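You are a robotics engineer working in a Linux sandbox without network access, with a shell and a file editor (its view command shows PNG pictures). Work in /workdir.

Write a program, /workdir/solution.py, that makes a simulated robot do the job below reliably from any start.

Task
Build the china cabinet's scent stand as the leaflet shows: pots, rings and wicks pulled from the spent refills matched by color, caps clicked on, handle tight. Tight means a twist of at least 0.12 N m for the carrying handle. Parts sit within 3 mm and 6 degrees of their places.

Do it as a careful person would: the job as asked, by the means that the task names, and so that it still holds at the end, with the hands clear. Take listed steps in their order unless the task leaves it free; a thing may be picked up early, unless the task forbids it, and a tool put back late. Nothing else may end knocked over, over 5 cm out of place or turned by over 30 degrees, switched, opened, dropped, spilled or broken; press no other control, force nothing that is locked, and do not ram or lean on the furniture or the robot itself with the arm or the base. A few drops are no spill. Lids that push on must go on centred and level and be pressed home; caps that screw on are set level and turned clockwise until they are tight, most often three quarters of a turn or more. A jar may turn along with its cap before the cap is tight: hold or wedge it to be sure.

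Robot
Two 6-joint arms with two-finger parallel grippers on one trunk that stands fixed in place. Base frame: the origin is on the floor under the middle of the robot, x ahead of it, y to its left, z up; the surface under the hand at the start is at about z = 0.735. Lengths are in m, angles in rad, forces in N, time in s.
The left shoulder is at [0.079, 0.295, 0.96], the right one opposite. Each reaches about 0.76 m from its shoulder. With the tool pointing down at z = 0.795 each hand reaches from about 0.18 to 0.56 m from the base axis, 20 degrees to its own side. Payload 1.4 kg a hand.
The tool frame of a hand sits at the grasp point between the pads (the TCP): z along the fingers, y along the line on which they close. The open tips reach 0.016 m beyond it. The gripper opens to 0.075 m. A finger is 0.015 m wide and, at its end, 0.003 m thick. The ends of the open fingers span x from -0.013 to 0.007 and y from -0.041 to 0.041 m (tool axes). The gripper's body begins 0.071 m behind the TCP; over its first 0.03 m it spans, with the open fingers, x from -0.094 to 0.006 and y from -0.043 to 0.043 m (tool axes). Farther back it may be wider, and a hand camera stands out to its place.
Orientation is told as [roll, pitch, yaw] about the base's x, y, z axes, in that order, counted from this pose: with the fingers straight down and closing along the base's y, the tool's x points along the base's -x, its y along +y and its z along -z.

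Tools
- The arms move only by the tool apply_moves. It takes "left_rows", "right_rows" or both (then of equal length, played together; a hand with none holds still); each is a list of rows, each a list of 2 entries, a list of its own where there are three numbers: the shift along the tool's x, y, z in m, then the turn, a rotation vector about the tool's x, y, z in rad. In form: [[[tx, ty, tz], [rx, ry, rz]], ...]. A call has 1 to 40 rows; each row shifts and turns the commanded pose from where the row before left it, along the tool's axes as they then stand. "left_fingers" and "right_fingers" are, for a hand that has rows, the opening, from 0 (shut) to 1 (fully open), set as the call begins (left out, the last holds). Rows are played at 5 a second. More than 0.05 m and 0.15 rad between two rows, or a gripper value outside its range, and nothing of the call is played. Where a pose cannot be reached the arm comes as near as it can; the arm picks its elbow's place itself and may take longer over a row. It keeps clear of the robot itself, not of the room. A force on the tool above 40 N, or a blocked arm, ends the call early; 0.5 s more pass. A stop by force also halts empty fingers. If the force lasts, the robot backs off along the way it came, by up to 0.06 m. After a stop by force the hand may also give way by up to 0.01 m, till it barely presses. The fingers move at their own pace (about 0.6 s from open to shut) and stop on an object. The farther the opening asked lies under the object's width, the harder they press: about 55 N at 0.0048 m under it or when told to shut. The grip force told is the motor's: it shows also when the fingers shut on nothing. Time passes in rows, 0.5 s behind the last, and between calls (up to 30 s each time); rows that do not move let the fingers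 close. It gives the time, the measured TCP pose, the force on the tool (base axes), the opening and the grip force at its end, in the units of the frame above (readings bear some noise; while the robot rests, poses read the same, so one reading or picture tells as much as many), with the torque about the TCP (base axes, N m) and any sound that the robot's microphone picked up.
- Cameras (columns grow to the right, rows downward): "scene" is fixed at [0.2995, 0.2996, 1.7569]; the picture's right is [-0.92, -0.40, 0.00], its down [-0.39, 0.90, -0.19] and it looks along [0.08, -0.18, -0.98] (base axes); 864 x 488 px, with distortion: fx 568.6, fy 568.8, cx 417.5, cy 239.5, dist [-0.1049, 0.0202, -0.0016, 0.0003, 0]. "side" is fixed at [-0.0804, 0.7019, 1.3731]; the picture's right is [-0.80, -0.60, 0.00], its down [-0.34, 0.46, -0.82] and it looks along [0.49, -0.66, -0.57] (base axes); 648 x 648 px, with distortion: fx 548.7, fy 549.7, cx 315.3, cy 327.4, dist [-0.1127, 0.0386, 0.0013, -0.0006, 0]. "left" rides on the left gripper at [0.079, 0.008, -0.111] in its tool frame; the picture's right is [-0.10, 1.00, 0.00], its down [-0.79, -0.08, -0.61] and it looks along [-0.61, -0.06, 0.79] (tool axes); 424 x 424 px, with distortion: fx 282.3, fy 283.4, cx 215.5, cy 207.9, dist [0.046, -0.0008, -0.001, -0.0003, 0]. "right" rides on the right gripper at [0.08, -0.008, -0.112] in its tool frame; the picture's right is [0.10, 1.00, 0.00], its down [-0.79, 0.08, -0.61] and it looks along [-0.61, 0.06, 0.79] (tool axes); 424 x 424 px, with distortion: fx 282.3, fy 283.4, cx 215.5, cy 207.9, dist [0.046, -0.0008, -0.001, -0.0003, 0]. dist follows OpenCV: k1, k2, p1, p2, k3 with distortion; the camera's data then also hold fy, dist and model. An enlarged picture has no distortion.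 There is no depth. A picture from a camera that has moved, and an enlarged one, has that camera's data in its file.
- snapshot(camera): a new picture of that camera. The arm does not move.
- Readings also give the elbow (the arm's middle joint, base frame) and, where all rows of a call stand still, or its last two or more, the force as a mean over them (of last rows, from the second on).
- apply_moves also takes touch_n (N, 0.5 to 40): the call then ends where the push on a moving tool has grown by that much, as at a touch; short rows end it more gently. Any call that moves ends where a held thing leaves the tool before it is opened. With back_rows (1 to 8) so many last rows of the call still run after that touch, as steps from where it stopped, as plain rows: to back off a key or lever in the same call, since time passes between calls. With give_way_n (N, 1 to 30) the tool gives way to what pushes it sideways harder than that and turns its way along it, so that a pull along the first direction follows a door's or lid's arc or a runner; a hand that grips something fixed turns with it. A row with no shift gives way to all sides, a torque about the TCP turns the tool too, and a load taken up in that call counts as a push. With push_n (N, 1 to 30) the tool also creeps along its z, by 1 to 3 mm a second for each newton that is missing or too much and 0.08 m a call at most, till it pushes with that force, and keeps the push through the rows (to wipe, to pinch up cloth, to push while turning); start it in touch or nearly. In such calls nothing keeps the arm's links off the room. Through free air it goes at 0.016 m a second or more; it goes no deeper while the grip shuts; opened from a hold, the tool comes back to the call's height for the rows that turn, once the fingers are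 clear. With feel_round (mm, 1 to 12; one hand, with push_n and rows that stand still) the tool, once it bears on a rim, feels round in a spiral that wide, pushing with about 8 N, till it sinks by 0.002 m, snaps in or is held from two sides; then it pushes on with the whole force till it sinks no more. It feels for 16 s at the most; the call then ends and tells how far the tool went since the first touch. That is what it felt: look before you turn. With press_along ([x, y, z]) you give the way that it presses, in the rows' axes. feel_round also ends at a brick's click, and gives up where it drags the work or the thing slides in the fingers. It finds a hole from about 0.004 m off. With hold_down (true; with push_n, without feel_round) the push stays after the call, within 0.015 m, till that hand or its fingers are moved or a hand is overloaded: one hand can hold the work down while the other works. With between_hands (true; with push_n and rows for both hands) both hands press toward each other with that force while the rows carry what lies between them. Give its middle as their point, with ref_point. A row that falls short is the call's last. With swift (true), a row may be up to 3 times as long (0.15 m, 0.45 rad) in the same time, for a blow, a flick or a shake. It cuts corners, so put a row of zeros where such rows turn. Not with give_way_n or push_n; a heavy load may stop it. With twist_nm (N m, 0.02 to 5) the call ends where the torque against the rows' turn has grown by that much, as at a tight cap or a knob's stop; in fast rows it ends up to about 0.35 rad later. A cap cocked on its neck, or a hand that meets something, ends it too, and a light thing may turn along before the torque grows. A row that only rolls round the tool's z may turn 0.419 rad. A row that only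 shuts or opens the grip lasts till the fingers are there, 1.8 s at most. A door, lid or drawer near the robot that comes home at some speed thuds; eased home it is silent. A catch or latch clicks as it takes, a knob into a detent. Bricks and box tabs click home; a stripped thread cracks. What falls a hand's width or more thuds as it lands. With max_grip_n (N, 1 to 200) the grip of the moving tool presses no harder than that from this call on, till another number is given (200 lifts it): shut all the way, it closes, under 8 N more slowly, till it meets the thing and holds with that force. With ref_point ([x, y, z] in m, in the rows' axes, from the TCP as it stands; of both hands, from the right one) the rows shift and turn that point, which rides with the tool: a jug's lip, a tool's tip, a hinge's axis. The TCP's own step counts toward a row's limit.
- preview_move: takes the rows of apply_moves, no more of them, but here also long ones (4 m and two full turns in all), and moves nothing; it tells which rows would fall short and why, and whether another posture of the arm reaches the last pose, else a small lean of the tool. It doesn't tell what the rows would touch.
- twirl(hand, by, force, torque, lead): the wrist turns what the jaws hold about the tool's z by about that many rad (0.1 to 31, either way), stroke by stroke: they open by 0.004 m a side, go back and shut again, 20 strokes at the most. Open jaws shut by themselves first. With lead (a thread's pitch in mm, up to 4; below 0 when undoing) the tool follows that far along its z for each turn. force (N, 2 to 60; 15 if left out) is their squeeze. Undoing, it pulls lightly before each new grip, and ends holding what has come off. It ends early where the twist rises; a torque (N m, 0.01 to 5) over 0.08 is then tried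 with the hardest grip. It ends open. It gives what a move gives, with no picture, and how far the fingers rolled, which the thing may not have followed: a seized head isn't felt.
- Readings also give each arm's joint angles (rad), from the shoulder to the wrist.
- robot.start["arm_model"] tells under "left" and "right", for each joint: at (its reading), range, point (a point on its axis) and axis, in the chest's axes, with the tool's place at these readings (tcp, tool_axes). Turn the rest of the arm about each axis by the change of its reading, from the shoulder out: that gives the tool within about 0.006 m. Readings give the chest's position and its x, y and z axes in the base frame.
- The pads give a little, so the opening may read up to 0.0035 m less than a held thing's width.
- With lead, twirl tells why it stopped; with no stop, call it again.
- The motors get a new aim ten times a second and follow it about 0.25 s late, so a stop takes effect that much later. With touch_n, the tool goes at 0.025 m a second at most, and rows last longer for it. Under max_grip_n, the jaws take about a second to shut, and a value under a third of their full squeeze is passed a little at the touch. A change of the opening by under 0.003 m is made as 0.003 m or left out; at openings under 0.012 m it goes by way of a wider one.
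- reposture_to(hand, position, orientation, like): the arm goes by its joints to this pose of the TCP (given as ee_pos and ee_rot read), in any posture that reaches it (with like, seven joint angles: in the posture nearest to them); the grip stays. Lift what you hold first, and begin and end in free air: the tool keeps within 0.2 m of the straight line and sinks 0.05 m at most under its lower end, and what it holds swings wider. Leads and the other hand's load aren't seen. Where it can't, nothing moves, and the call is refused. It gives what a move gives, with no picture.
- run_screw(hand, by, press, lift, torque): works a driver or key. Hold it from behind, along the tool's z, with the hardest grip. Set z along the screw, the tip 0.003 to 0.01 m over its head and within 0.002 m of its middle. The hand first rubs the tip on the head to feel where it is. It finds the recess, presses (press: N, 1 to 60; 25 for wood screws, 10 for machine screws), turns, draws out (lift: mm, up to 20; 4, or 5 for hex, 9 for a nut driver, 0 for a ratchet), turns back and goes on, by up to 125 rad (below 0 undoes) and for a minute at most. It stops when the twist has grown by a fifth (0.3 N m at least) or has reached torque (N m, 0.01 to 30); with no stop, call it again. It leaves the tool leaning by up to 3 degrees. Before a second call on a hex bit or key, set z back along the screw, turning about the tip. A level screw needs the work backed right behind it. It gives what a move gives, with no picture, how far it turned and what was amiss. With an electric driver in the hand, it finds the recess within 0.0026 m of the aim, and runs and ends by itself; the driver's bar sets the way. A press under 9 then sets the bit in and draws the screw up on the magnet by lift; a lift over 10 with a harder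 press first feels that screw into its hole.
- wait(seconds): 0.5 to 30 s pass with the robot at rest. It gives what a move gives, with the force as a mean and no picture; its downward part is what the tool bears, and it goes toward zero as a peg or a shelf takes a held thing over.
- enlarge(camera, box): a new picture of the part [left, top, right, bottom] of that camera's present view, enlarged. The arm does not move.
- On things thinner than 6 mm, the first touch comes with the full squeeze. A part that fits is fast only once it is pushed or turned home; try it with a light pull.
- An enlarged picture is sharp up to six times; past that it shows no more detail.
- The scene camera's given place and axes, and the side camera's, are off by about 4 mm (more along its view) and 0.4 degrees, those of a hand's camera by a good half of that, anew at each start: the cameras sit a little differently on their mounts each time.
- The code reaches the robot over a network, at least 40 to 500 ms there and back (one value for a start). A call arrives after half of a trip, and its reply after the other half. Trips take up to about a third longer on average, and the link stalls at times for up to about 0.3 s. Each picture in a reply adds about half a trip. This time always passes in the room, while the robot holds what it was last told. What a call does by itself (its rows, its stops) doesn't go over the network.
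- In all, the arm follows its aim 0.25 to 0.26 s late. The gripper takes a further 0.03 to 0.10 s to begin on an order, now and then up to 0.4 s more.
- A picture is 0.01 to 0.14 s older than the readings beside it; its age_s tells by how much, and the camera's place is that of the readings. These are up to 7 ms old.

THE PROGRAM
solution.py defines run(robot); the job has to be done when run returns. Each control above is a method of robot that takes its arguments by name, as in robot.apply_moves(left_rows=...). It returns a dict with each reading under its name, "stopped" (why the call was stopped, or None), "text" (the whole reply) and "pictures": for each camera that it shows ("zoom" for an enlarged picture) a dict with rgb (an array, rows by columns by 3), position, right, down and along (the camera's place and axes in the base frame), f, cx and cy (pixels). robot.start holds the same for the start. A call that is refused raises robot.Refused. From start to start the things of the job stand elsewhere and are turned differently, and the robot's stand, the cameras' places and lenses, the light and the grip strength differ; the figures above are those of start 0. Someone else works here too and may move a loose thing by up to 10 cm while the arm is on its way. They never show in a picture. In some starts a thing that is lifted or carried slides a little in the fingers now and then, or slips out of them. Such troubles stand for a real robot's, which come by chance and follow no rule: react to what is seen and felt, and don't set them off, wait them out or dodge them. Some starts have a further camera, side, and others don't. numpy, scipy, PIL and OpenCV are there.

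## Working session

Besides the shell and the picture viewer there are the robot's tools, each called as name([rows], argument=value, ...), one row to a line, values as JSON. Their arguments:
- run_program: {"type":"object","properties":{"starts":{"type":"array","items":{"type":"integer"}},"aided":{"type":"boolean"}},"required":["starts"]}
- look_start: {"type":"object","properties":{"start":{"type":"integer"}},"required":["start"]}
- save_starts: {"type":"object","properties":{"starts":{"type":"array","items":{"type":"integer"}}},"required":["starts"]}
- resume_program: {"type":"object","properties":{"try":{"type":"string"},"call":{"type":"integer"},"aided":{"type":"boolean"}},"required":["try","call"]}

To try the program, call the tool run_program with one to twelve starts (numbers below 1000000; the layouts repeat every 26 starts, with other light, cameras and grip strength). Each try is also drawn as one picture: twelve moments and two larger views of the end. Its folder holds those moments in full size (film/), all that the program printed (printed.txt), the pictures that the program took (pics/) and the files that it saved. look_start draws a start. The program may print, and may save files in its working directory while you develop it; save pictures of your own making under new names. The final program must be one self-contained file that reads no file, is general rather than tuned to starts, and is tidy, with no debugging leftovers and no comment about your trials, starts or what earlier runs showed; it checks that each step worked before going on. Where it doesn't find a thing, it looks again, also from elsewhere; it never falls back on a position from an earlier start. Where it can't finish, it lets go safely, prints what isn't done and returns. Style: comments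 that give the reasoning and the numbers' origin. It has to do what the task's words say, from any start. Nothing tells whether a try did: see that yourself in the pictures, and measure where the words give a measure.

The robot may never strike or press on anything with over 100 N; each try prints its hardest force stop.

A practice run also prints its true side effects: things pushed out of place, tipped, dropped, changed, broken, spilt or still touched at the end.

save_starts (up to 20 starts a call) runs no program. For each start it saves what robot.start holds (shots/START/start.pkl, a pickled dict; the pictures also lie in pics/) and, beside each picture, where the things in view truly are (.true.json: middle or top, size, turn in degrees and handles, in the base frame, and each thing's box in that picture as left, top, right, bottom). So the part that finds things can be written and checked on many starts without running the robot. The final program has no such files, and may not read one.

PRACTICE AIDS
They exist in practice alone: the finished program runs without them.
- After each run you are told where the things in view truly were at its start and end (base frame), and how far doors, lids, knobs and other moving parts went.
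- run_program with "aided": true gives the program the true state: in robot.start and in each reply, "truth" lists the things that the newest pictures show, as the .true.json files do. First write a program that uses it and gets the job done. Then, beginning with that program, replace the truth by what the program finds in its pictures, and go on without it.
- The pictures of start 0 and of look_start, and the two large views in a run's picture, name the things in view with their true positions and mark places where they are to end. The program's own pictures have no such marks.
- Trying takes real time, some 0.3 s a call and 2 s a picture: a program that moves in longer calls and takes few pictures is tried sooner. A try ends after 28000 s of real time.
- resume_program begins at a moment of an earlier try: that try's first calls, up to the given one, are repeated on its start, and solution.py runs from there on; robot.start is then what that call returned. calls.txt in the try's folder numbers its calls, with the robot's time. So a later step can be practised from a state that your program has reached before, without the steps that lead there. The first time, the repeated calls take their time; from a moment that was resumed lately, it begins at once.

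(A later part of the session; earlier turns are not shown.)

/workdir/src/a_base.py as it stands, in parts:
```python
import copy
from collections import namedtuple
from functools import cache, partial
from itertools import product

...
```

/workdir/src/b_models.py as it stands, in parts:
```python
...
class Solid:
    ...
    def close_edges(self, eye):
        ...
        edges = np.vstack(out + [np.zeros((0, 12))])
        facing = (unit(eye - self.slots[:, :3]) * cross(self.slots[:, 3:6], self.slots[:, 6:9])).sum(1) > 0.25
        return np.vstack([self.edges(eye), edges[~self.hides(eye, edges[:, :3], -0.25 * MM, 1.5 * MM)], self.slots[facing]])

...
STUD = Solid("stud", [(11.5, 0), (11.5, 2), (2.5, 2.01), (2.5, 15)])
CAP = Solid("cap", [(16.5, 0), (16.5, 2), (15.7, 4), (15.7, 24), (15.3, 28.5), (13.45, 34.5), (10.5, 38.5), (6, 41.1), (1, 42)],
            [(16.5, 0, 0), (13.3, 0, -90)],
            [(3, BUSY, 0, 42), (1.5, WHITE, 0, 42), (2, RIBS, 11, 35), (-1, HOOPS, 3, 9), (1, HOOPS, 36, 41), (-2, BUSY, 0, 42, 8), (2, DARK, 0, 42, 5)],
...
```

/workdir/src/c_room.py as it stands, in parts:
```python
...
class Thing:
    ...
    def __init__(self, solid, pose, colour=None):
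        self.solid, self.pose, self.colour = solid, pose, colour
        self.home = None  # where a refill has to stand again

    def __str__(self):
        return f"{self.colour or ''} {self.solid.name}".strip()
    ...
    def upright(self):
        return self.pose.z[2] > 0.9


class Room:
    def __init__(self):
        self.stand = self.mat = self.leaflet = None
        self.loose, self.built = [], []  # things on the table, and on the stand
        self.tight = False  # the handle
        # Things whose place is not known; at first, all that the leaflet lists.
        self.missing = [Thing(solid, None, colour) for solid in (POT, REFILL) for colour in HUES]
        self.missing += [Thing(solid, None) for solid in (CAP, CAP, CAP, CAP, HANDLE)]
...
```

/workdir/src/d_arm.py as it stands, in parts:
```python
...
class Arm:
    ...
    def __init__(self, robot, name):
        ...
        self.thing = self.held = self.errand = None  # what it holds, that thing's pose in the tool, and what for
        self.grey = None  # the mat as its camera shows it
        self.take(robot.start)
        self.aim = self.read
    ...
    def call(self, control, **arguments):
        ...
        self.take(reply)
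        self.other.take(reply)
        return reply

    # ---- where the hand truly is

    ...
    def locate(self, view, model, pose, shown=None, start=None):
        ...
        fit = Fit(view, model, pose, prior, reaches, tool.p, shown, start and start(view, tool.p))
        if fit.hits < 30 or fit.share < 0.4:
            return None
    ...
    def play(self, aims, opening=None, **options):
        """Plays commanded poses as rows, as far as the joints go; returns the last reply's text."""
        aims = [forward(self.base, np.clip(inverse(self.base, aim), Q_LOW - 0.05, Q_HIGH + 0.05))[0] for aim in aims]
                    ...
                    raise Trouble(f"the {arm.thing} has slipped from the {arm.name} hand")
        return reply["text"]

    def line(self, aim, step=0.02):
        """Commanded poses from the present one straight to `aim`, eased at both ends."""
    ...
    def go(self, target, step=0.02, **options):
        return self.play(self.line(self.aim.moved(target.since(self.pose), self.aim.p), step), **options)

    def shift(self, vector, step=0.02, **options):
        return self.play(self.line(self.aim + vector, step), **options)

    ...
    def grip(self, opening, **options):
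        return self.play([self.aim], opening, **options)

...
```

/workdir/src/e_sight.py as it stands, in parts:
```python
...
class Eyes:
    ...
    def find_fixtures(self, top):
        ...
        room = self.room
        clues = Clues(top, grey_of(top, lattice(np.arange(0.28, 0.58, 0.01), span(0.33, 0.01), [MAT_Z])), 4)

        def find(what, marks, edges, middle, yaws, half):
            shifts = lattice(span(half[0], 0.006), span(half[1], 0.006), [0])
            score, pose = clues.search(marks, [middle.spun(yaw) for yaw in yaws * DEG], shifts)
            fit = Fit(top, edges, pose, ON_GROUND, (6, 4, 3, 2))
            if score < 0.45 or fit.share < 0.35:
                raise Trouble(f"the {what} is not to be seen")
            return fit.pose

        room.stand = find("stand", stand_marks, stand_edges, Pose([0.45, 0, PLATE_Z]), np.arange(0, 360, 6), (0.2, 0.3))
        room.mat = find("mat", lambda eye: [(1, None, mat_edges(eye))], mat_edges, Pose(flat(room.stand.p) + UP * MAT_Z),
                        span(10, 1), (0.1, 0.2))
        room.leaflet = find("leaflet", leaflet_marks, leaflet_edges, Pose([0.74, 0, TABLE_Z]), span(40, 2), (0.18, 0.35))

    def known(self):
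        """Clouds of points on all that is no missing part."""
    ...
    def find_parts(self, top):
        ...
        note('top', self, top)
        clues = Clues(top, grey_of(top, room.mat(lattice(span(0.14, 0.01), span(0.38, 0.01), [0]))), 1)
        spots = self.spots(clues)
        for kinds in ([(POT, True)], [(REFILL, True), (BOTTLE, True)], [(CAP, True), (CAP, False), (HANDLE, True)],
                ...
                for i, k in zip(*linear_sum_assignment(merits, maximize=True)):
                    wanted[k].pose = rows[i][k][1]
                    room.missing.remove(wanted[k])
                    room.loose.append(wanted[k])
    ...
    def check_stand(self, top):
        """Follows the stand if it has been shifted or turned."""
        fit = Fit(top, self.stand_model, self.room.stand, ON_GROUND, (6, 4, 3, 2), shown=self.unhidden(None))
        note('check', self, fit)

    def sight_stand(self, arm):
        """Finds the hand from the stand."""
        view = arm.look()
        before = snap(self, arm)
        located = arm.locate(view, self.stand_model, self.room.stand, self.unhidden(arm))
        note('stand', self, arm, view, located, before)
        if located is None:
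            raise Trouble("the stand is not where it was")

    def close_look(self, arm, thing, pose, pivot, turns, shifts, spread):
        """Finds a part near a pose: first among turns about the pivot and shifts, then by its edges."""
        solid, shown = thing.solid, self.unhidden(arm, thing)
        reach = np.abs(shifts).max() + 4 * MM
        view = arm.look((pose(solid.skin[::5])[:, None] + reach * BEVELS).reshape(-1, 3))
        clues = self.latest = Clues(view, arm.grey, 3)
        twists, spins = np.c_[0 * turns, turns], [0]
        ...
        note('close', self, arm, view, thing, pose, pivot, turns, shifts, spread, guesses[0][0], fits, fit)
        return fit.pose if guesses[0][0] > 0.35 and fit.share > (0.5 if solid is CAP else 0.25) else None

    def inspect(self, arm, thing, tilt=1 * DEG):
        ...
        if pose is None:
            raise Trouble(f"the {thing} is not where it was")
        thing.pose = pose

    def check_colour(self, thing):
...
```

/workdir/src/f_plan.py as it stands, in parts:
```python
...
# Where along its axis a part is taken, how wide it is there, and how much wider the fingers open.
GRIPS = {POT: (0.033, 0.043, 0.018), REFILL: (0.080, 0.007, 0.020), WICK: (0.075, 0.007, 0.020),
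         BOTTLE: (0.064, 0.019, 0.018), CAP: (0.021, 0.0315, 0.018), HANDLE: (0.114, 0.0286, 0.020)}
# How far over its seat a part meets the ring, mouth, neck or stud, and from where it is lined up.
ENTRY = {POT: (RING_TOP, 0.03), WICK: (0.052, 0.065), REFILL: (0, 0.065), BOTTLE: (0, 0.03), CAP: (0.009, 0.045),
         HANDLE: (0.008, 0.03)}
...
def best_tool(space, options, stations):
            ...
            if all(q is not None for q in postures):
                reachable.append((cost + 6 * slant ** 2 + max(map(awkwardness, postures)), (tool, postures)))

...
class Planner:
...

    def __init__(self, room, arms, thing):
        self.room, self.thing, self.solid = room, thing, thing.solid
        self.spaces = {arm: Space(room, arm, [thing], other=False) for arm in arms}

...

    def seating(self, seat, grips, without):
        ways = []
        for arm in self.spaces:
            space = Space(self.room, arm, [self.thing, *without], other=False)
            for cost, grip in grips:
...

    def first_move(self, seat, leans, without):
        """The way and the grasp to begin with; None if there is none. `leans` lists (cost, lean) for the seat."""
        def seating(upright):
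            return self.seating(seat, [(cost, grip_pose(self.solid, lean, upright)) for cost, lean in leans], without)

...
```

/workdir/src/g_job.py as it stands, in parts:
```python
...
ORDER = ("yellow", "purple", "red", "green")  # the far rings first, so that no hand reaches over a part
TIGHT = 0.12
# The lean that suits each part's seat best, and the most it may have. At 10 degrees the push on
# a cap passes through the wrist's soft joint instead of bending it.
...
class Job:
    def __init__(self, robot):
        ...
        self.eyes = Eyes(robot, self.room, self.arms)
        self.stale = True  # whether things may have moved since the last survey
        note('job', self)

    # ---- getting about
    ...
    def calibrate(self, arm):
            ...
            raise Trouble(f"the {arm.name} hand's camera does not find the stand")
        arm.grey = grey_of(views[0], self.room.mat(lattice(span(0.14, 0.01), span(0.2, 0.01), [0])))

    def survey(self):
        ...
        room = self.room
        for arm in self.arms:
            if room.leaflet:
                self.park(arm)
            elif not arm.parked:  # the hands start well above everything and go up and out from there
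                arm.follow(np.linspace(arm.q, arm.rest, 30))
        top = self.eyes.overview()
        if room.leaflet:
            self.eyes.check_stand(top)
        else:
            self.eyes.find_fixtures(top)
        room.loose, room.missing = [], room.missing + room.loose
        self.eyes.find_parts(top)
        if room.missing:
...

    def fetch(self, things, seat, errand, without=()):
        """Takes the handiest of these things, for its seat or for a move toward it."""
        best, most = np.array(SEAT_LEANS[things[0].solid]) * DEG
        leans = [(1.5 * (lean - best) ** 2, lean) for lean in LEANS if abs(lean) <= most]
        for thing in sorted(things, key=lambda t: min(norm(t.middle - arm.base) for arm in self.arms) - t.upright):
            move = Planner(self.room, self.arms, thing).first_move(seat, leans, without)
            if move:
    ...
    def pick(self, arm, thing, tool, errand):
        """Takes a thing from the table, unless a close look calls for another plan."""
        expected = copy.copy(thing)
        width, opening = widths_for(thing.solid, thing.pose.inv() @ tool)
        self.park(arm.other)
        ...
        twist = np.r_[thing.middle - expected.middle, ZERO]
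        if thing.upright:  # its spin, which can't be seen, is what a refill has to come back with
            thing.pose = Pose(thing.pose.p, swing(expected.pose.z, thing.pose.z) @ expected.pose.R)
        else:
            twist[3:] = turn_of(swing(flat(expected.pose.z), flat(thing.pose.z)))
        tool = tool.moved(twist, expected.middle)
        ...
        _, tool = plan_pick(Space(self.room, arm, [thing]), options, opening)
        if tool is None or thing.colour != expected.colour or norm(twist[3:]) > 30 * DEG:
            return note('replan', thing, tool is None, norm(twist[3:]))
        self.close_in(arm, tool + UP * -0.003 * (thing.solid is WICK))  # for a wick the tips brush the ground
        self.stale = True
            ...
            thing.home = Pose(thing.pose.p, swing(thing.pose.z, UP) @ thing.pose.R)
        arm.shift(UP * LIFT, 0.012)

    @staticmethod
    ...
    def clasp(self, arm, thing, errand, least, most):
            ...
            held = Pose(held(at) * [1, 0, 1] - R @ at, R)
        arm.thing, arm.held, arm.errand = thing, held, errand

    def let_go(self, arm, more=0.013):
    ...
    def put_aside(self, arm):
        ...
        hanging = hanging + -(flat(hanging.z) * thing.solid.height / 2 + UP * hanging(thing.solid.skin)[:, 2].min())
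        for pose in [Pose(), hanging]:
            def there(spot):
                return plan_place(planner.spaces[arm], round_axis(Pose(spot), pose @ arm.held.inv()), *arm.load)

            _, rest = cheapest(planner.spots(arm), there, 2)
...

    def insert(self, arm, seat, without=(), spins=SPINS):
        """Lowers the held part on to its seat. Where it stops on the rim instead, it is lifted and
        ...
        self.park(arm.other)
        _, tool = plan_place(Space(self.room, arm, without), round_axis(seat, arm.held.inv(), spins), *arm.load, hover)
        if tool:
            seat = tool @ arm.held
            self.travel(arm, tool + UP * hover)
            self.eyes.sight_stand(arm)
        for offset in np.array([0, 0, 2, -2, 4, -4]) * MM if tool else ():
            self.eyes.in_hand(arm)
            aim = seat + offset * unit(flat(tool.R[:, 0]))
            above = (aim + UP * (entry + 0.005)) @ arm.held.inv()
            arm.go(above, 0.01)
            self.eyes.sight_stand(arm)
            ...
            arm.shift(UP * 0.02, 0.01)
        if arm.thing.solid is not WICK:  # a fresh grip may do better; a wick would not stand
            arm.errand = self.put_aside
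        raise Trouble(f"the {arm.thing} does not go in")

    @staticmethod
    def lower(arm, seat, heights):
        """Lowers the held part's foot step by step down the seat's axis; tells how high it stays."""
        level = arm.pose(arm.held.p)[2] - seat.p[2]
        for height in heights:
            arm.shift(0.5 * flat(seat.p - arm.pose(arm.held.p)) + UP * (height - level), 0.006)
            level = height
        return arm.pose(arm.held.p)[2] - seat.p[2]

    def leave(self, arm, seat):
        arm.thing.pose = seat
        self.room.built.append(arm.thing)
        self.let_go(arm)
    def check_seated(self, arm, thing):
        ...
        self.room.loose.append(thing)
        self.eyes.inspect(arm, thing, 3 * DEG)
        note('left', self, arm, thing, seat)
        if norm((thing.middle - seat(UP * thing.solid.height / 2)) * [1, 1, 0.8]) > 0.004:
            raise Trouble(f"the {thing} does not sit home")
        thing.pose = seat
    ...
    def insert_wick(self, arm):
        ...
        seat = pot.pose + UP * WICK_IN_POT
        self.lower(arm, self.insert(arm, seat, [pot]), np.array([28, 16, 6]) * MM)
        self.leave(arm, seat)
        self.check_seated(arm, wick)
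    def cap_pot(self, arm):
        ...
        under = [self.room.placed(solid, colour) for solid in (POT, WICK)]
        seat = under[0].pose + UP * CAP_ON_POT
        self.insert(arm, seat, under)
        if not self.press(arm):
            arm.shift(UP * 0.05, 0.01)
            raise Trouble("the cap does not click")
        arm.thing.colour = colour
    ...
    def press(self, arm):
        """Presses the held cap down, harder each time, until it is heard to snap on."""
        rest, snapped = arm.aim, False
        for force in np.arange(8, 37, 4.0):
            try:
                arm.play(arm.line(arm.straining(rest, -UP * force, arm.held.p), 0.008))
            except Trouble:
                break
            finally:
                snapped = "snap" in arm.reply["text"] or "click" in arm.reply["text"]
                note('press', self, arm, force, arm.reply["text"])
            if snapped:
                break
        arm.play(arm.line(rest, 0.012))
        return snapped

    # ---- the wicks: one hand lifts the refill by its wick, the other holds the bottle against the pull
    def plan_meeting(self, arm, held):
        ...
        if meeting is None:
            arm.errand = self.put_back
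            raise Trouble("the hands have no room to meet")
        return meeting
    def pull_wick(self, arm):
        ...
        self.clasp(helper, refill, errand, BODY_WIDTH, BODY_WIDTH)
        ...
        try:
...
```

View /workdir/pics/m1.png

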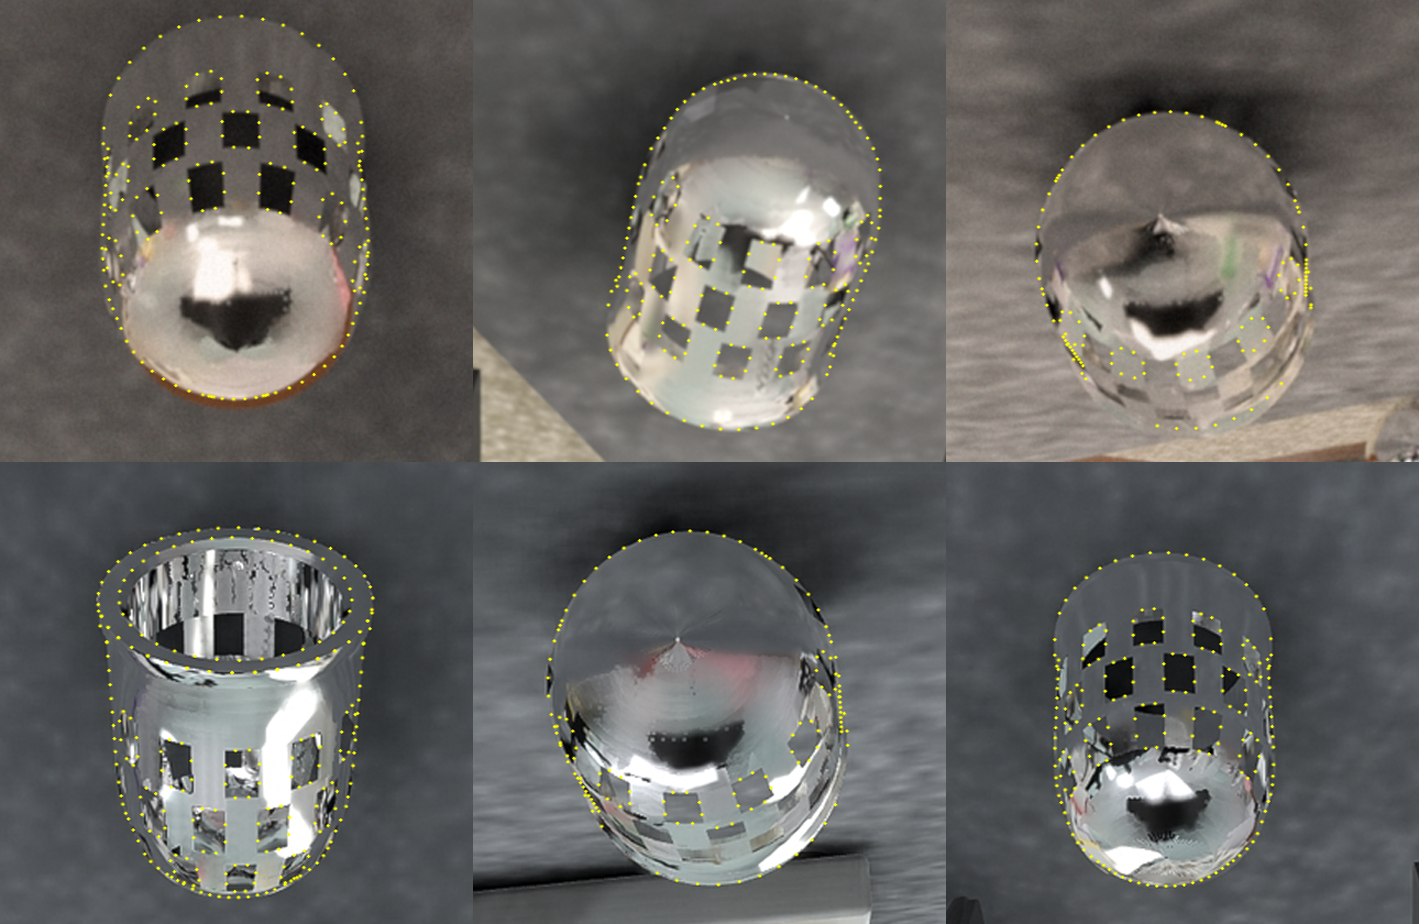

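```bash
cd /workdir && cp -r src src_v2 && python3 - <<'EOF'
def edit(p,*pairs):
    s=open(p).read()
    for a,b in pairs:
        assert s.count(a)==1,(p,a,s.count(a))
        s=s.replace(a,b)
    open(p,'w').write(s)
edit('src/b_models.py',
('''[(16.5, 0), (16.5, 2), (15.7, 4), (15.7, 24), (15.3, 28.5), (13.45, 34.5), (10.5, 38.5), (6, 41.1), (1, 42)],
            [(16.5, 0, 0), (13.3, 0, -90)],''','''[(16.4, 0), (16.4, 2), (15.7, 4), (15.6, 24), (15.2, 28.5), (13.4, 34.5), (10.1, 38.5), (6, 41.2), (1, 42)],
            [(16.4, 0, 0), (13.85, 0, -90)],'''),
(".sum(1) > 0.25\n        return np.vstack([self.edges",".sum(1) > 0.12\n        return np.vstack([self.edges"))
edit('src/c_room.py',
('''        self.home = None  # where a refill has to stand again
''','''        self.home = None  # where a refill has to stand again
        self.perched = False  # on the stand, but not home
'''),
('''        self.tight = False  # the handle
''','''        self.tight = False  # the handle
        self.shunned = []  # poses of the tool that have led to a setback
'''))
edit('src/d_arm.py',
('''        self.grey = None  # the mat as its camera shows it
''','''        self.setbacks = 0  # since it took that thing
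        self.heard = ""  # sounds during its own moves
        self.grey = None  # the mat as its camera shows it
'''),
('''        self.other.take(reply)
        return reply
''','''        self.other.take(reply)
        self.heard += " ".join(line for line in reply["text"].splitlines() if line.startswith("heard"))
        return reply
'''),
("if fit.hits < 30 or fit.share < 0.4:","if fit.hits < 30 or fit.share < 0.3:"),
('''        """Plays commanded poses as rows, as far as the joints go; returns the last reply's text."""''','''        """Plays commanded poses as rows, as far as the joints go."""'''),
('''hand")
        return reply["text"]
''','''hand")
'''),
("        return self.play(self.line(self.aim.moved(target","        self.play(self.line(self.aim.moved(target"),
("        return self.play(self.line(self.aim + vector","        self.play(self.line(self.aim + vector"),
("        return self.play([self.aim], opening","        self.play([self.aim], opening"))
edit('src/e_sight.py',
('''        clues = Clues(top, grey_of(top, lattice(np.arange(0.28, 0.58, 0.01), span(0.33, 0.01), [MAT_Z])), 4)

        def find(what, marks, edges, middle, yaws, half):
            shifts = lattice(span(half[0], 0.006), span(half[1], 0.006), [0])
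            score, pose = clues.search(marks, [middle.spun(yaw) for yaw in yaws * DEG], shifts)
            fit = Fit(top, edges, pose, ON_GROUND, (6, 4, 3, 2))
            if score < 0.45 or fit.share < 0.35:
                raise Trouble(f"the {what} is not to be seen")
            return fit.pose

        room.stand = find("stand", stand_marks, stand_edges, Pose([0.45, 0, PLATE_Z]), np.arange(0, 360, 6), (0.2, 0.3))
        room.mat = find("mat", lambda eye: [(1, None, mat_edges(eye))], mat_edges, Pose(flat(room.stand.p) + UP * MAT_Z),
                        span(10, 1), (0.1, 0.2))
        room.leaflet = find("leaflet", leaflet_marks, leaflet_edges, Pose([0.74, 0, TABLE_Z]), span(40, 2), (0.18, 0.35))
''','''        clues = Clues(top, grey_of(top, lattice(np.arange(0.28, 0.58, 0.01), span(0.33, 0.01), [MAT_Z])), 4)

        def find(what, marks, edges, middle, yaws, half):
            shifts = lattice(span(half[0], 0.006), span(half[1], 0.006), [0])
            score, pose = clues.search(marks, [middle.spun(yaw) for yaw in yaws * DEG], shifts)
            fit = Fit(top, edges, pose, ON_GROUND, (6, 4, 3, 2))
            if score < 0.45 or fit.share < 0.35:
                raise Trouble(f"the {what} is not to be seen")
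            return fit.pose

        room.stand = find("stand", stand_marks, stand_edges, Pose([0.45, 0, PLATE_Z]), np.arange(0, 360, 6), (0.2, 0.3))
        room.mat = find("mat", lambda eye: [(1, None, mat_edges(eye))], mat_edges, Pose(flat(room.stand.p) + UP * MAT_Z),
                        span(10, 1), (0.1, 0.2))
        room.leaflet = find("leaflet", leaflet_marks, leaflet_edges, Pose([0.74, 0, TABLE_Z]), span(40, 2), (0.18, 0.35))
'''),
('''        """Follows the stand if it has been shifted or turned."""
        fit = Fit(top, self.stand_model, self.room.stand, ON_GROUND, (6, 4, 3, 2), shown=self.unhidden(None))
        note('check', self, fit)
''','''        """Follows the stand if it has been shifted or turned."""
        room = self.room

        def fit_from(pose):
            was = room.stand
            room.move_stand(pose)
            fit = Fit(top, self.stand_model, pose, ON_GROUND, (6, 4, 3, 2), shown=self.unhidden(None))
            room.move_stand(was)
            return fit

        fit = fit_from(room.stand)
        if fit.share < 0.5:
            _, pose = Clues(top, self.mat_grey(top), 4).search(stand_marks, [room.stand.spun(yaw) for yaw in span(np.pi, 4 * DEG)],
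                                                               lattice(span(0.12, 0.005), span(0.12, 0.005), [0]))
            fit = max(fit, fit_from(pose), key=lambda fit: fit.share)
        note('check', self, fit)
        if fit.share > 0.4 and norm(fit.pose.since(room.stand) * [1, 1, 1, 0, 0, PLATE_HALF]) > 1.5 * MM:
            room.move_stand(fit.pose)
'''),
('''        clues = Clues(top, grey_of(top, room.mat(lattice(span(0.14, 0.01), span(0.38, 0.01), [0]))), 1)
''','''        clues = Clues(top, self.mat_grey(top), 1)
'''),
('''    def known(self):''','''    def mat_grey(self, view):
        """The median colour of the mat; most of it is bare."""
        return grey_of(view, self.room.mat(lattice(span(0.14, 0.01), span(0.38, 0.01), [0])))

    def known(self):'''),
('''                    wanted[k].pose = rows[i][k][1]
''','''                    wanted[k].found_at(rows[i][k][1])
'''),
('''        located = arm.locate(view, self.stand_model, self.room.stand, self.unhidden(arm))
''','''        unhidden = self.unhidden(arm)
        # The pots have half a millimetre of play, which is several pixels from close by.
        located = arm.locate(view, self.stand_model, self.room.stand, lambda v, p: unhidden(v, p) & (v.depth(p) > 0.085))
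'''),
("(0.5 if solid is CAP else 0.25)","(0.6 if solid is CAP else 0.25)"),
('''            raise Trouble(f"the {thing} is not where it was")
        thing.pose = pose
''','''            raise Trouble(f"the {thing} is not where it was")
        thing.found_at(pose)
'''))
edit('src/c_room.py',
('''        return self.pose.z[2] > 0.9
''','''        return self.pose.z[2] > 0.9

    def found_at(self, pose):
        """A spin about its own axis can't be seen; as long as the thing stands, it is taken to last."""
        if self.pose and self.upright and pose.z[2] > 0.9:
            pose = Pose(pose.p, swing(self.pose.z, pose.z) @ self.pose.R)
        self.pose = pose
'''))
edit('src/f_plan.py',
("REFILL: (0.080, 0.007, 0.020), WICK: (0.075, 0.007, 0.020),","REFILL: (0.083, 0.007, 0.020), WICK: (0.078, 0.007, 0.020),"),
("REFILL: (0, 0.065)","REFILL: (0, 0.08)"),
('''                reachable.append((cost + 6 * slant ** 2''','''                cost += sum(norm(tool.since(p) * [1, 1, 1, 0.1, 0.1, 0.1]) < 0.035 for p in space.room.shunned)
                reachable.append((cost + 6 * slant ** 2'''),
('''    def __init__(self, room, arms, thing):
        self.room, self.thing, self.solid = room, thing, thing.solid
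        self.spaces = {arm: Space(room, arm, [thing], other=False) for arm in arms}''','''    def __init__(self, room, arms, thing, under=()):
        self.room, self.thing, self.solid, self.under = room, thing, thing.solid, under
        self.spaces = {arm: Space(room, arm, [thing], other=False) for arm in arms}'''),
("    def seating(self, seat, grips, without):","    def seating(self, seat, grips):"),
("[self.thing, *without], other=False)","[self.thing, *self.under], other=False)"),
("    def first_move(self, seat, leans, without):","    def first_move(self, seat, leans):"),
("for cost, lean in leans], without)","for cost, lean in leans])"))
edit('src/g_job.py',
('''        self.stale = True  # whether things may have moved since the last survey
''','''        self.stale = True  # whether things may have moved since the last survey
        self.trying = None  # the tool's pose for the grasp or the seat that is under way
'''),
("arm.grey = grey_of(views[0], self.room.mat(lattice(span(0.14, 0.01), span(0.2, 0.01), [0])))","arm.grey = self.eyes.mat_grey(views[0])"),
('''        room.loose, room.missing = [], room.missing + room.loose
''','''        room.missing += [t for t in room.loose if not t.perched]
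        room.loose = [t for t in room.loose if t.perched]
'''),
("def fetch(self, things, seat, errand, without=()):","def fetch(self, things, seat, errand, under=()):"),
("leans = [(1.5 * (lean - best) ** 2, lean)","leans = [(4 * (lean - best) ** 2, lean)"),
("Planner(self.room, self.arms, thing).first_move(seat, leans, without)","Planner(self.room, self.arms, thing, under).first_move(seat, leans)"),
('''        expected = copy.copy(thing)
''','''        expected, self.trying, self.stale = copy.copy(thing), tool, thing.perched
        perched, thing.perched = thing.perched, False
'''),
('''        if thing.upright:  # its spin, which can't be seen, is what a refill has to come back with
            thing.pose = Pose(thing.pose.p, swing(expected.pose.z, thing.pose.z) @ expected.pose.R)
        else:
''','''        if not thing.upright:
'''),
('''        if tool is None or thing.colour != expected.colour or norm(twist[3:]) > 30 * DEG:
            return note('replan', thing, tool is None, norm(twist[3:]))
''','''        if tool is None or thing.colour != expected.colour:
            note('replan', thing, tool is None, norm(twist[3:]))
            self.room.shunned.append(self.trying)
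            return
'''),
("self.close_in(arm, tool + UP * -0.003 * (thing.solid is WICK))  # for a wick the tips brush the ground",
 "self.close_in(arm, tool + UP * -0.003 * (thing.solid is WICK and not perched))  # for a wick the tips brush the ground"),
("        arm.shift(UP * LIFT, 0.012)\n","        arm.shift(UP * (ENTRY[thing.solid][1] if perched else LIFT), 0.012)\n"),
("        arm.thing, arm.held, arm.errand = thing, held, errand\n","        arm.thing, arm.held, arm.errand, arm.setbacks = thing, held, errand, 0\n"),
('''        for pose in [Pose(), hanging]:
''','''        level = lying(thing.solid, ZERO, 0, thing.solid.height / 2)
        level = [level.spun(spin) for spin in SPINS if abs((level.spun(spin) @ arm.held.inv()).R[2, 1]) < 0.12]
        for poses in ([Pose()] * (thing.solid is not WICK), level, [hanging]):
'''),
('''                return plan_place(planner.spaces[arm], round_axis(Pose(spot), pose @ arm.held.inv()), *arm.load)
''','''                options = [option for pose in poses for option in round_axis(Pose(spot), pose @ arm.held.inv())]
                return plan_place(planner.spaces[arm], options, *arm.load)
'''),
('''    def insert(self, arm, seat, without=(), spins=SPINS):''','''    def insert(self, arm, seat, under=(), spins=SPINS, slants=(0,)):'''),
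('''        _, tool = plan_place(Space(self.room, arm, without), round_axis(seat, arm.held.inv(), spins), *arm.load, hover)
        if tool:
            seat = tool @ arm.held
            self.travel(arm, tool + UP * hover)
            self.eyes.sight_stand(arm)
        for offset in np.array([0, 0, 2, -2, 4, -4]) * MM if tool else ():
            self.eyes.in_hand(arm)
            aim = seat + offset * unit(flat(tool.R[:, 0]))
            above = (aim + UP * (entry + 0.005)) @ arm.held.inv()
''','''        options = [(12 * abs(slant), tool.moved(np.r_[ZERO, slant * tool.R[:, 1]], seat(UP * 0.85 * entry)))
                   for _, tool in round_axis(seat, arm.held.inv(), spins) for slant in slants]
        _, tool = plan_place(Space(self.room, arm, under), options, *arm.load, hover)
        if tool is None:
            raise Trouble(f"held like this, the {arm.thing} can't be brought to its place")
        seat, self.trying = tool @ arm.held, tool
        self.travel(arm, tool + hover * seat.z)
        self.eyes.sight_stand(arm)
        for offset in np.array([0, 0, 2, -2, 4, -4]) * MM:
            if not self.eyes.in_hand(arm):
                raise Trouble(f"the {arm.thing} has shifted in the fingers")
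            aim = seat + offset * unit(flat(tool.R[:, 0]))
            above = aim.back(-entry - 0.005) @ arm.held.inv()
'''),
('''        if arm.thing.solid is not WICK:  # a fresh grip may do better; a wick would not stand
            arm.errand = self.put_aside
''',''),
('''        level = arm.pose(arm.held.p)[2] - seat.p[2]
        for height in heights:
            arm.shift(0.5 * flat(seat.p - arm.pose(arm.held.p)) + UP * (height - level), 0.006)
            level = height
        return arm.pose(arm.held.p)[2] - seat.p[2]
''','''        def foot():
            return seat.inv()(arm.pose(arm.held.p))

        level = foot()[2]
        for height in heights:
            arm.shift(seat.R @ (UP * (height - level) - 0.5 * flat(foot())), 0.006)
            level = height
        return foot()[2]
'''),
('''        self.eyes.inspect(arm, thing, 3 * DEG)
        note('left', self, arm, thing, seat)
        if norm((thing.middle - seat(UP * thing.solid.height / 2)) * [1, 1, 0.8]) > 0.004:
            raise''','''        thing.perched = True
        self.eyes.inspect(arm, thing, 3 * DEG)
        note('left', self, arm, thing, seat)
        if norm((thing.middle - seat(UP * thing.solid.height / 2)) * [1, 1, 0.8]) > 0.004:
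            raise'''),
('''        thing.pose = seat
        self.room.loose.remove(thing)''','''        thing.pose, thing.perched = seat, False
        self.room.loose.remove(thing)'''),
('''        self.lower(arm, self.insert(arm, seat, [pot]), np.array([28, 16, 6]) * MM)
''','''        # The mouth leaves it 4 mm each way, so at need it goes in on a slant and drops the rest of the way.
        aim = self.insert(arm, seat, [pot], slants=span(12 * DEG, 6 * DEG))
        self.lower(arm, aim, np.array([28, 16, 6][:1 if angle_between(aim.z, UP) > 3 * DEG else 3]) * MM)
'''),
('''        self.insert(arm, seat, under)
        if not self.press(arm):
            arm.shift(UP * 0.05, 0.01)
            raise''','''        self.insert(arm, seat, under)
        if not self.press(arm):
            raise'''),
('''        rest, snapped = arm.aim, False
        for force in np.arange(8, 37, 4.0):
            try:
                arm.play(arm.line(arm.straining(rest, -UP * force, arm.held.p), 0.008))
            except Trouble:
                break
            finally:
                snapped = "snap" in arm.reply["text"] or "click" in arm.reply["text"]
                note('press', self, arm, force, arm.reply["text"])
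            if snapped:
                break
        arm.play(arm.line(rest, 0.012))
        return snapped
''','''        rest = arm.aim
        for force in np.arange(8, 37, 4.0):
            if "snap" in arm.heard:
                break
            try:
                arm.play(arm.line(arm.straining(rest, -UP * force, arm.held.p), 0.008))
            except Trouble:  # the arm gives no more
                break
            finally:
                note('press', self, arm, force, arm.reply["text"])
        arm.play(arm.line(rest, 0.012))
        return "snap" in arm.heard
'''),
('''        seat = under[0].pose + UP * CAP_ON_POT
''','''        seat, arm.heard = under[0].pose + UP * CAP_ON_POT, ""
'''),
('''        start = arm.pose.p
''','''        start, arm.heard = arm.pose.p, ""
'''),
('if "pop" in arm.reply["text"] or','if "pop" in arm.heard or'),
('''            arm.errand = self.put_back
            raise Trouble("the hands have''','''            raise Trouble("the hands have'''),
('''        bottle.pose = Pose(bottle.pose.p, swing(expected.z, bottle.pose.z) @ expected.R)
''',''),
('''            arm.errand = self.put_aside
            raise Trouble("no room to turn the handle")
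        self.insert(arm, seat, spins=spins[:4])
        self.screw(arm, seat, spins)

    def screw(self, arm, seat, spins):
        """Turns the handle stroke by stroke, until it twice stops a twist well over the one asked for."""
        handle, grip = arm.thing, arm.held.inv()
        handle.pose, turned, stops = seat, 0.0, 0
        self.room.built.append(handle)
        arm.thing = None
''','''            raise Trouble("no room to turn the handle")
        self.insert(arm, seat, spins=spins[:4])
        arm.thing.pose = seat
        self.room.built.append(arm.thing)
        arm.thing = None
        self.screw(arm, arm.held.inv(), spins)

    def resume_handle(self):
        """Takes hold of the handle where it stands on the stud."""
        seat = self.room.placed(HANDLE).pose
        grips = [grip_pose(HANDLE, lean) for lean in LEANS[1:7]]
        spins, arm, grip = max(((self.plan_stroke(arm, grip.inv(), seat), arm, grip) for arm in self.arms for grip in grips),
                               key=lambda plan: min(len(plan[0]), 25) + 5 * plan[2].z[2] ** 2)
        if len(spins) < 8:
            raise Trouble("no room to turn the handle")
        tool = seat.spun(spins[len(spins) // 2]) @ grip
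        self.park(arm.other)
        self.travel(arm, tool.back(STAND_OFF), HANDLE_OPENING)
        self.eyes.sight_stand(arm)
        self.close_in(arm, tool)
        self.regrip_handle(arm)
        self.screw(arm, grip, spins)

    @staticmethod
    def regrip_handle(arm):
        arm.grip(0)
        if abs(arm.width - GRIPS[HANDLE][1]) > 0.004:
            raise Trouble("the fingers miss the handle")

    def screw(self, arm, grip, spins):
        """Turns the handle stroke by stroke, until it twice stops a twist well over the one asked for."""
        seat, turned, stops = self.room.placed(HANDLE).pose, 0.0, 0
'''),
('''            arm.grip(0.046)
            arm.play(aims(spins[0], 0.135, 0.004))
            arm.grip(0)
            if abs(arm.width - GRIPS[HANDLE][1]) > 0.004:
                raise Trouble("the fingers miss the handle")
''','''            arm.grip(HANDLE_OPENING)
            arm.play(aims(spins[0], 0.135, 0.004))
            self.regrip_handle(arm)
'''),
('''        space, spins = Space(self.room, arm, other=False), np.arange''','''        space, spins = Space(self.room, arm, [self.room.placed(HANDLE)], other=False), np.arange'''),
("space.gap(q, tool, 0.046)","space.gap(q, tool, HANDLE_OPENING)"),
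("TIGHT = 0.12\n","TIGHT, HANDLE_OPENING = 0.12, 0.046\n"),
('''        strays = [(BOTTLE, t.colour) for t in room.loose if t.solid is BOTTLE and not (t.upright and norm(t.pose.p - t.home.p) < 0.04)]
''','''        strays = [(BOTTLE, t.colour) for t in room.loose if t.solid is BOTTLE and not (t.upright and norm(t.pose.p - t.home.p) < 0.04)]
'''),
('''        else:
            self.fetch(self.seek(HANDLE)''','''        elif room.placed(HANDLE):
            self.resume_handle()
        else:
            self.fetch(self.seek(HANDLE)'''),
('''        """Gets the hands clear after a setback and looks what has moved. What is still held stays held."""
        self.stale = True
''','''        """Gets the hands clear after a setback and looks what has moved. What is still held gets
        one more chance in that grip; then it is set down, to be taken anew."""
        self.stale = True
        self.room.shunned += [self.trying] if self.trying else []
'''),
('''        for arm in self.arms:
            if not arm.thing and not arm.parked:
                arm.grip(min(arm.width + 0.015, FULL_OPENING) if arm.width > 0.002 else 0.04)
                for step in (-0.05 * arm.pose.z, 0.05 * UP):
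                    if arm.joints_for(arm.pose + step, 0.02) is not None:
                        arm.shift(step)
        self.survey()
''','''        for arm in sorted(self.arms, key=lambda arm: arm.thing is not None):
            if not arm.parked:
                self.withdraw(arm)
            if arm.thing and arm.other.errand != self.insert_wick or arm.thing and not arm.other.thing:
                arm.setbacks += 1
                if arm.setbacks > 1:
                    arm.errand = self.put_back if arm.thing.home and arm.setbacks == 2 else self.put_aside
        self.survey()

    @staticmethod
    def withdraw(arm):
        """An empty hand opens and backs out; a full one goes straight up."""
        steps = [0.02 * UP] * 3
        if not arm.thing:
            arm.grip(min(arm.width + 0.015, FULL_OPENING) if arm.width > 0.002 else 0.04)
            steps = [-0.05 * arm.pose.z, 0.05 * UP]
        for step in steps:
            if arm.joints_for(arm.pose + step, 0.02) is not None:
                arm.shift(step)

    def give_up(self):
        """Sets down what the hands still hold and gets them clear."""
        for arm in self.arms:
            for errand in (self.put_back, self.put_aside):
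                with suppress(Trouble):
                    if arm.thing and (arm.thing.home or errand == self.put_aside):
                        errand(arm)
            with suppress(Trouble):
                self.park(arm)
'''),
('''        if len(job.undone()) < fewest:
            fewest, tries = len(job.undone()), 0
''','''        if len(job.undone()) < fewest:
            fewest, tries, job.room.shunned = len(job.undone()), 0, []
    job.give_up()
'''))
edit('src/a_base.py',("from collections import namedtuple\n","from collections import namedtuple\nfrom contextlib import suppress\n"))
edit('src/g_job.py',("tool, thing.perched\n        perched,","tool, self.stale\n        perched,"),
('''        expected, self.trying, self.stale = copy.copy(thing), tool, self.stale
''','''        expected, self.trying = copy.copy(thing), tool
'''),
('''            if arm.thing and arm.other.errand != self.insert_wick or arm.thing and not arm.other.thing:
                arm.setbacks += 1
                if arm.setbacks > 1:
                    arm.errand = self.put_back if arm.thing.home and arm.setbacks == 2 else self.put_aside
''','''        for arm in self.busy()[:1]:
            arm.setbacks += 1
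            if arm.setbacks > (3 if arm.thing.solid in (WICK, BOTTLE) else 1):  # these two are awkward to take anew
                arm.errand = self.put_back if arm.thing.solid is REFILL and arm.setbacks == 2 else self.put_aside
'''),
('''        busy = sorted((arm for arm in self.arms if arm.thing), key=lambda arm: arm.thing.solid is not WICK)
        if busy:
            busy[0].errand(busy[0])
            return True
''','''        for arm in self.busy():
            arm.errand(arm)
            return True
'''),
('''    def advance(self):''','''    def busy(self):
        """The arms that hold something; a wick goes first, as its hand has to take the bottle back."""
        return sorted((arm for arm in self.arms if arm.thing), key=lambda arm: arm.thing.solid is not WICK)

    def advance(self):'''))
EOF
export OMP_NUM_THREADS=1 OPENBLAS_NUM_THREADS=1; (timeout 500 python3 dev/mock.py all 13 0 5 20 > /tmp/m1.txt 2>&1 & python3 dev/rc.py 026_start74 cap 424 457 489 507 511 520 549 578 > /tmp/b.txt 2>&1;  python3 dev/rc.py 026_start54 cap 409 427 429 447 481 549 551 612 >> /tmp/b.txt 2>&1; wait); cut -c1-420 /tmp/m1.txt; cat /tmp/b.txt
cat > /tmp/t5.py <<'EOF'
exec(open('/workdir/dev/lg.py').read())
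F=Fit
class Fit(F):
    def __init__(s,*a,**k):
        F.__init__(s,*a,**k);R.append((s.hits,round(s.share,2)))
for run in ('026_start52','026_start65','026_start74'):
    R=[]
    for l in load(run,'stand'):
        eyes,arm=state(l);v=lview(l);arm.look=lambda *a:v
        try: eyes.sight_stand(arm)
        except Trouble: pass
    print(run,R)
EOF
python3 /tmp/t5.py
```

```text
13 sim 855 calls 420 cpu 16 l:pot27 l:pot33 r:pot27 l:pot20 l:ref33 r:ref75 l:emp48 v r:ref39 l:ref75 r:emp54 v l:ref20 r:ref75 l:emp35 v r:ref27 l:ref75 r:emp42 v l:cap33 l:cap24 _ l:cap38 v l:cap33 r:cap24 _ l:cap50 v l:cap10 r:cap32 _ r:cap38 v r:cap20 l:han52 s132
0 sim 936 calls 457 cpu 24 l:pot20 l:pot20 l:pot20 l:pot20 l:ref20 r:ref75 l:emp35 v l:ref20 r:ref75 l:emp35 v l:ref20 r:ref75 l:emp35 v r:ref20 l:ref75 r:emp35 v l:cap38 v l:cap10 r:cap10 _ r:cap38 v l:cap10 l:cap10 _ l:cap10 _ l:cap10 _ l:cap10 _ l:cap50 v l:cap10 l:cap24 _ r:cap50 v l:cap10 l:han20 s186
5 sim 843 calls 411 cpu 20 l:pot20 l:pot20 r:pot20 l:pot20 l:ref20 r:ref75 l:emp35 v r:ref27 l:ref75 r:emp42 v l:ref20 r:ref75 l:emp35 v r:ref20 l:ref75 r:emp35 v l:cap38 v l:cap10 r:cap24 _ l:cap50 v l:cap20 l:cap50 v l:cap10 r:cap47 _ r:cap38 v r:cap10 l:han33 s168
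20 sim 867 calls 427 cpu 18 l:pot20 l:pot20 r:pot20 l:pot20 l:ref20 r:ref75 l:emp35 v r:ref27 l:ref75 r:emp42 v l:ref20 r:ref75 l:emp35 v r:ref20 l:ref75 r:emp35 v l:cap24 _ l:cap38 v l:cap20 l:cap24 _ l:cap50 v l:cap27 r:cap32 _ l:cap50 v l:cap10 r:cap50 v r:cap10 l:han39 s150
424   ok 0.7s sc 0.88 sh 0.68/204 other 0.00 old 0.63 mv [-2.3 -0.2 -1.9] e-t [-6.2 -7.2 -1.9] tilt 0.8/0 yaw 0>-35/0.0
457   ok 0.7s sc 0.86 sh 0.76/205 other 0.00 old 0.60 mv [-2.9 -1.5 -0.1] e-t [-6.2 -6.7 -0.1] tilt 0.3/0 yaw 0>-73/0.0
489   ok 3.1s sc 0.79 sh 0.80/213 other 0.49 old 0.56 mv [-5.7 -2.   0.6] e-t [-7.7 -8.4  1.1] tilt 90.1/90 yaw -120>-126/145.0
507   ok 2.7s sc 0.80 sh 0.69/172 other 0.65 old 0.51 mv [-3.6 -1.2  2. ] e-t [-6.4 -6.6  2.5] tilt 87.4/90 yaw 150>150/62.0
511   NO 2.4s sc 0.58 sh 0.54/141 other 0.48 old 0.56 mv [ 6.8 -1.   2.9] e-t [  5.8 -11.1   5.7] tilt 66.8/90 yaw 148>154/62.0
520 H NO 2.1s sc 0.50 sh 0.37/147 other 0.40 old 0.59 mv [-2.8 -6.8  2.6] e-t [ -4.5  -5.7 -13.6] tilt 6.0/23 yaw -160>-133/78.0
549 H NO 2.0s sc 0.68 sh 0.51/118 other 0.49 old 0.56 mv [1.4 2.2 0.7] e-t [ -5.9  -8.4 -19.7] tilt 4.1/7 yaw 135>-117/80.0
578 H NO 2.0s sc 0.68 sh 0.46/94 other 0.44 old 0.59 mv [-1.6 -3.6  0. ] e-t [ -7.5  -9.8 -15.6] tilt 0.4/14 yaw 153>114/81.0
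409   ok 3.2s sc 0.80 sh 0.76/227 other 0.52 old 0.43 mv [-2.  -1.4 -0.5] e-t [-6.  -1.8 -0. ] tilt 90.7/90 yaw -90>-96/175.0
427   ok 2.7s sc 0.83 sh 0.86/181 other 0.70 old 0.28 mv [-2.  -0.2 -1.9] e-t [-7.2 -0.4 -1.4] tilt 90.0/90 yaw 90>91/2.0
429   NO 3.2s sc 0.63 sh 0.49/227 other 0.45 old 0.29 mv [ 1.4 -2.2 -2.7] e-t [-5.9 -5.3 -1.4] tilt 87.9/90 yaw -89>-89/2.0
447   ok 3.2s sc 0.86 sh 0.82/227 other 0.49 old 0.55 mv [-1.7 -1.5 -0.5] e-t [-6.  -0.6  0. ] tilt 90.8/90 yaw -90>-89/-178.0
481 H ok 1.9s sc 0.74 sh 0.77/129 other 0.61 old 0.58 mv [-1.6 -4.9  5.9] e-t [-6.3 -2.4 -1.3] tilt 4.2/4 yaw 88>-103/88.0
549   ok 2.9s sc 0.89 sh 0.88/180 other 0.66 old 0.37 mv [-0.8  1.6 -1.3] e-t [-4.6  0.4 -0.8] tilt 90.2/90 yaw 120>119/30.0
551   NO 3.2s sc 0.66 sh 0.53/227 other 0.50 old 0.78 mv [-0.8 -1.5 -1.7] e-t [-3.6 -5.7 -0.4] tilt 88.6/90 yaw -62>-61/30.0
612 H NO 2.1s sc 0.66 sh 0.44/119 other 0.42 old 0.52 mv [ 0.   1.1 -0.5] e-t [-4.4  1.3  2.8] tilt 4.5/37 yaw -111>-135/92.0
026_start52 [(136, 0.81), (128, 0.76), (256, 0.72), (137, 0.63), (125, 0.64), (291, 0.64), (163, 0.66), (159, 0.68), (378, 0.65), (105, 0.58), (96, 0.51), (80, 0.47), (92, 0.51), (94, 0.52), (78, 0.45), (90, 0.5), (90, 0.49)]
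026_start65 [(165, 0.87), (157, 0.89), (313, 0.81), (131, 0.74), (140, 0.75), (263, 0.6), (206, 0.74), (161, 0.7), (398, 0.76), (205, 0.63), (170, 0.63), (430, 0.69), (260, 0.69), (228, 0.66), (475, 0.69)]
026_start74 [(139, 0.72), (125, 0.71), (254, 0.67), (114, 0.68), (134, 0.63), (323, 0.66), (144, 0.59), (143, 0.64), (362, 0.64), (191, 0.62), (146, 0.63), (354, 0.59), (242, 0.59), (241, 0.6), (315, 0.61), (190, 0.64), (144, 0.56), (237, 0.57), (461, 0.59), (439, 0.58), (489, 0.63), (437, 0.6), (445, 0.59), (464, 0.61), (320, 0.63), (245, 0.6), (217, 0.62), (165, 0.55), (305, 0.65), (263, 0.57), (313, 0.61), (298, 0.65), (286, 0.62), (313, 0.62), (304, 0.67), (276, 0.6), (332, 0.69), (310, 0.63), (253, 0.6), (283, 0.56), (220, 0.56), (215, 0.57), (228, 0.55), (279, 0.55)]
```

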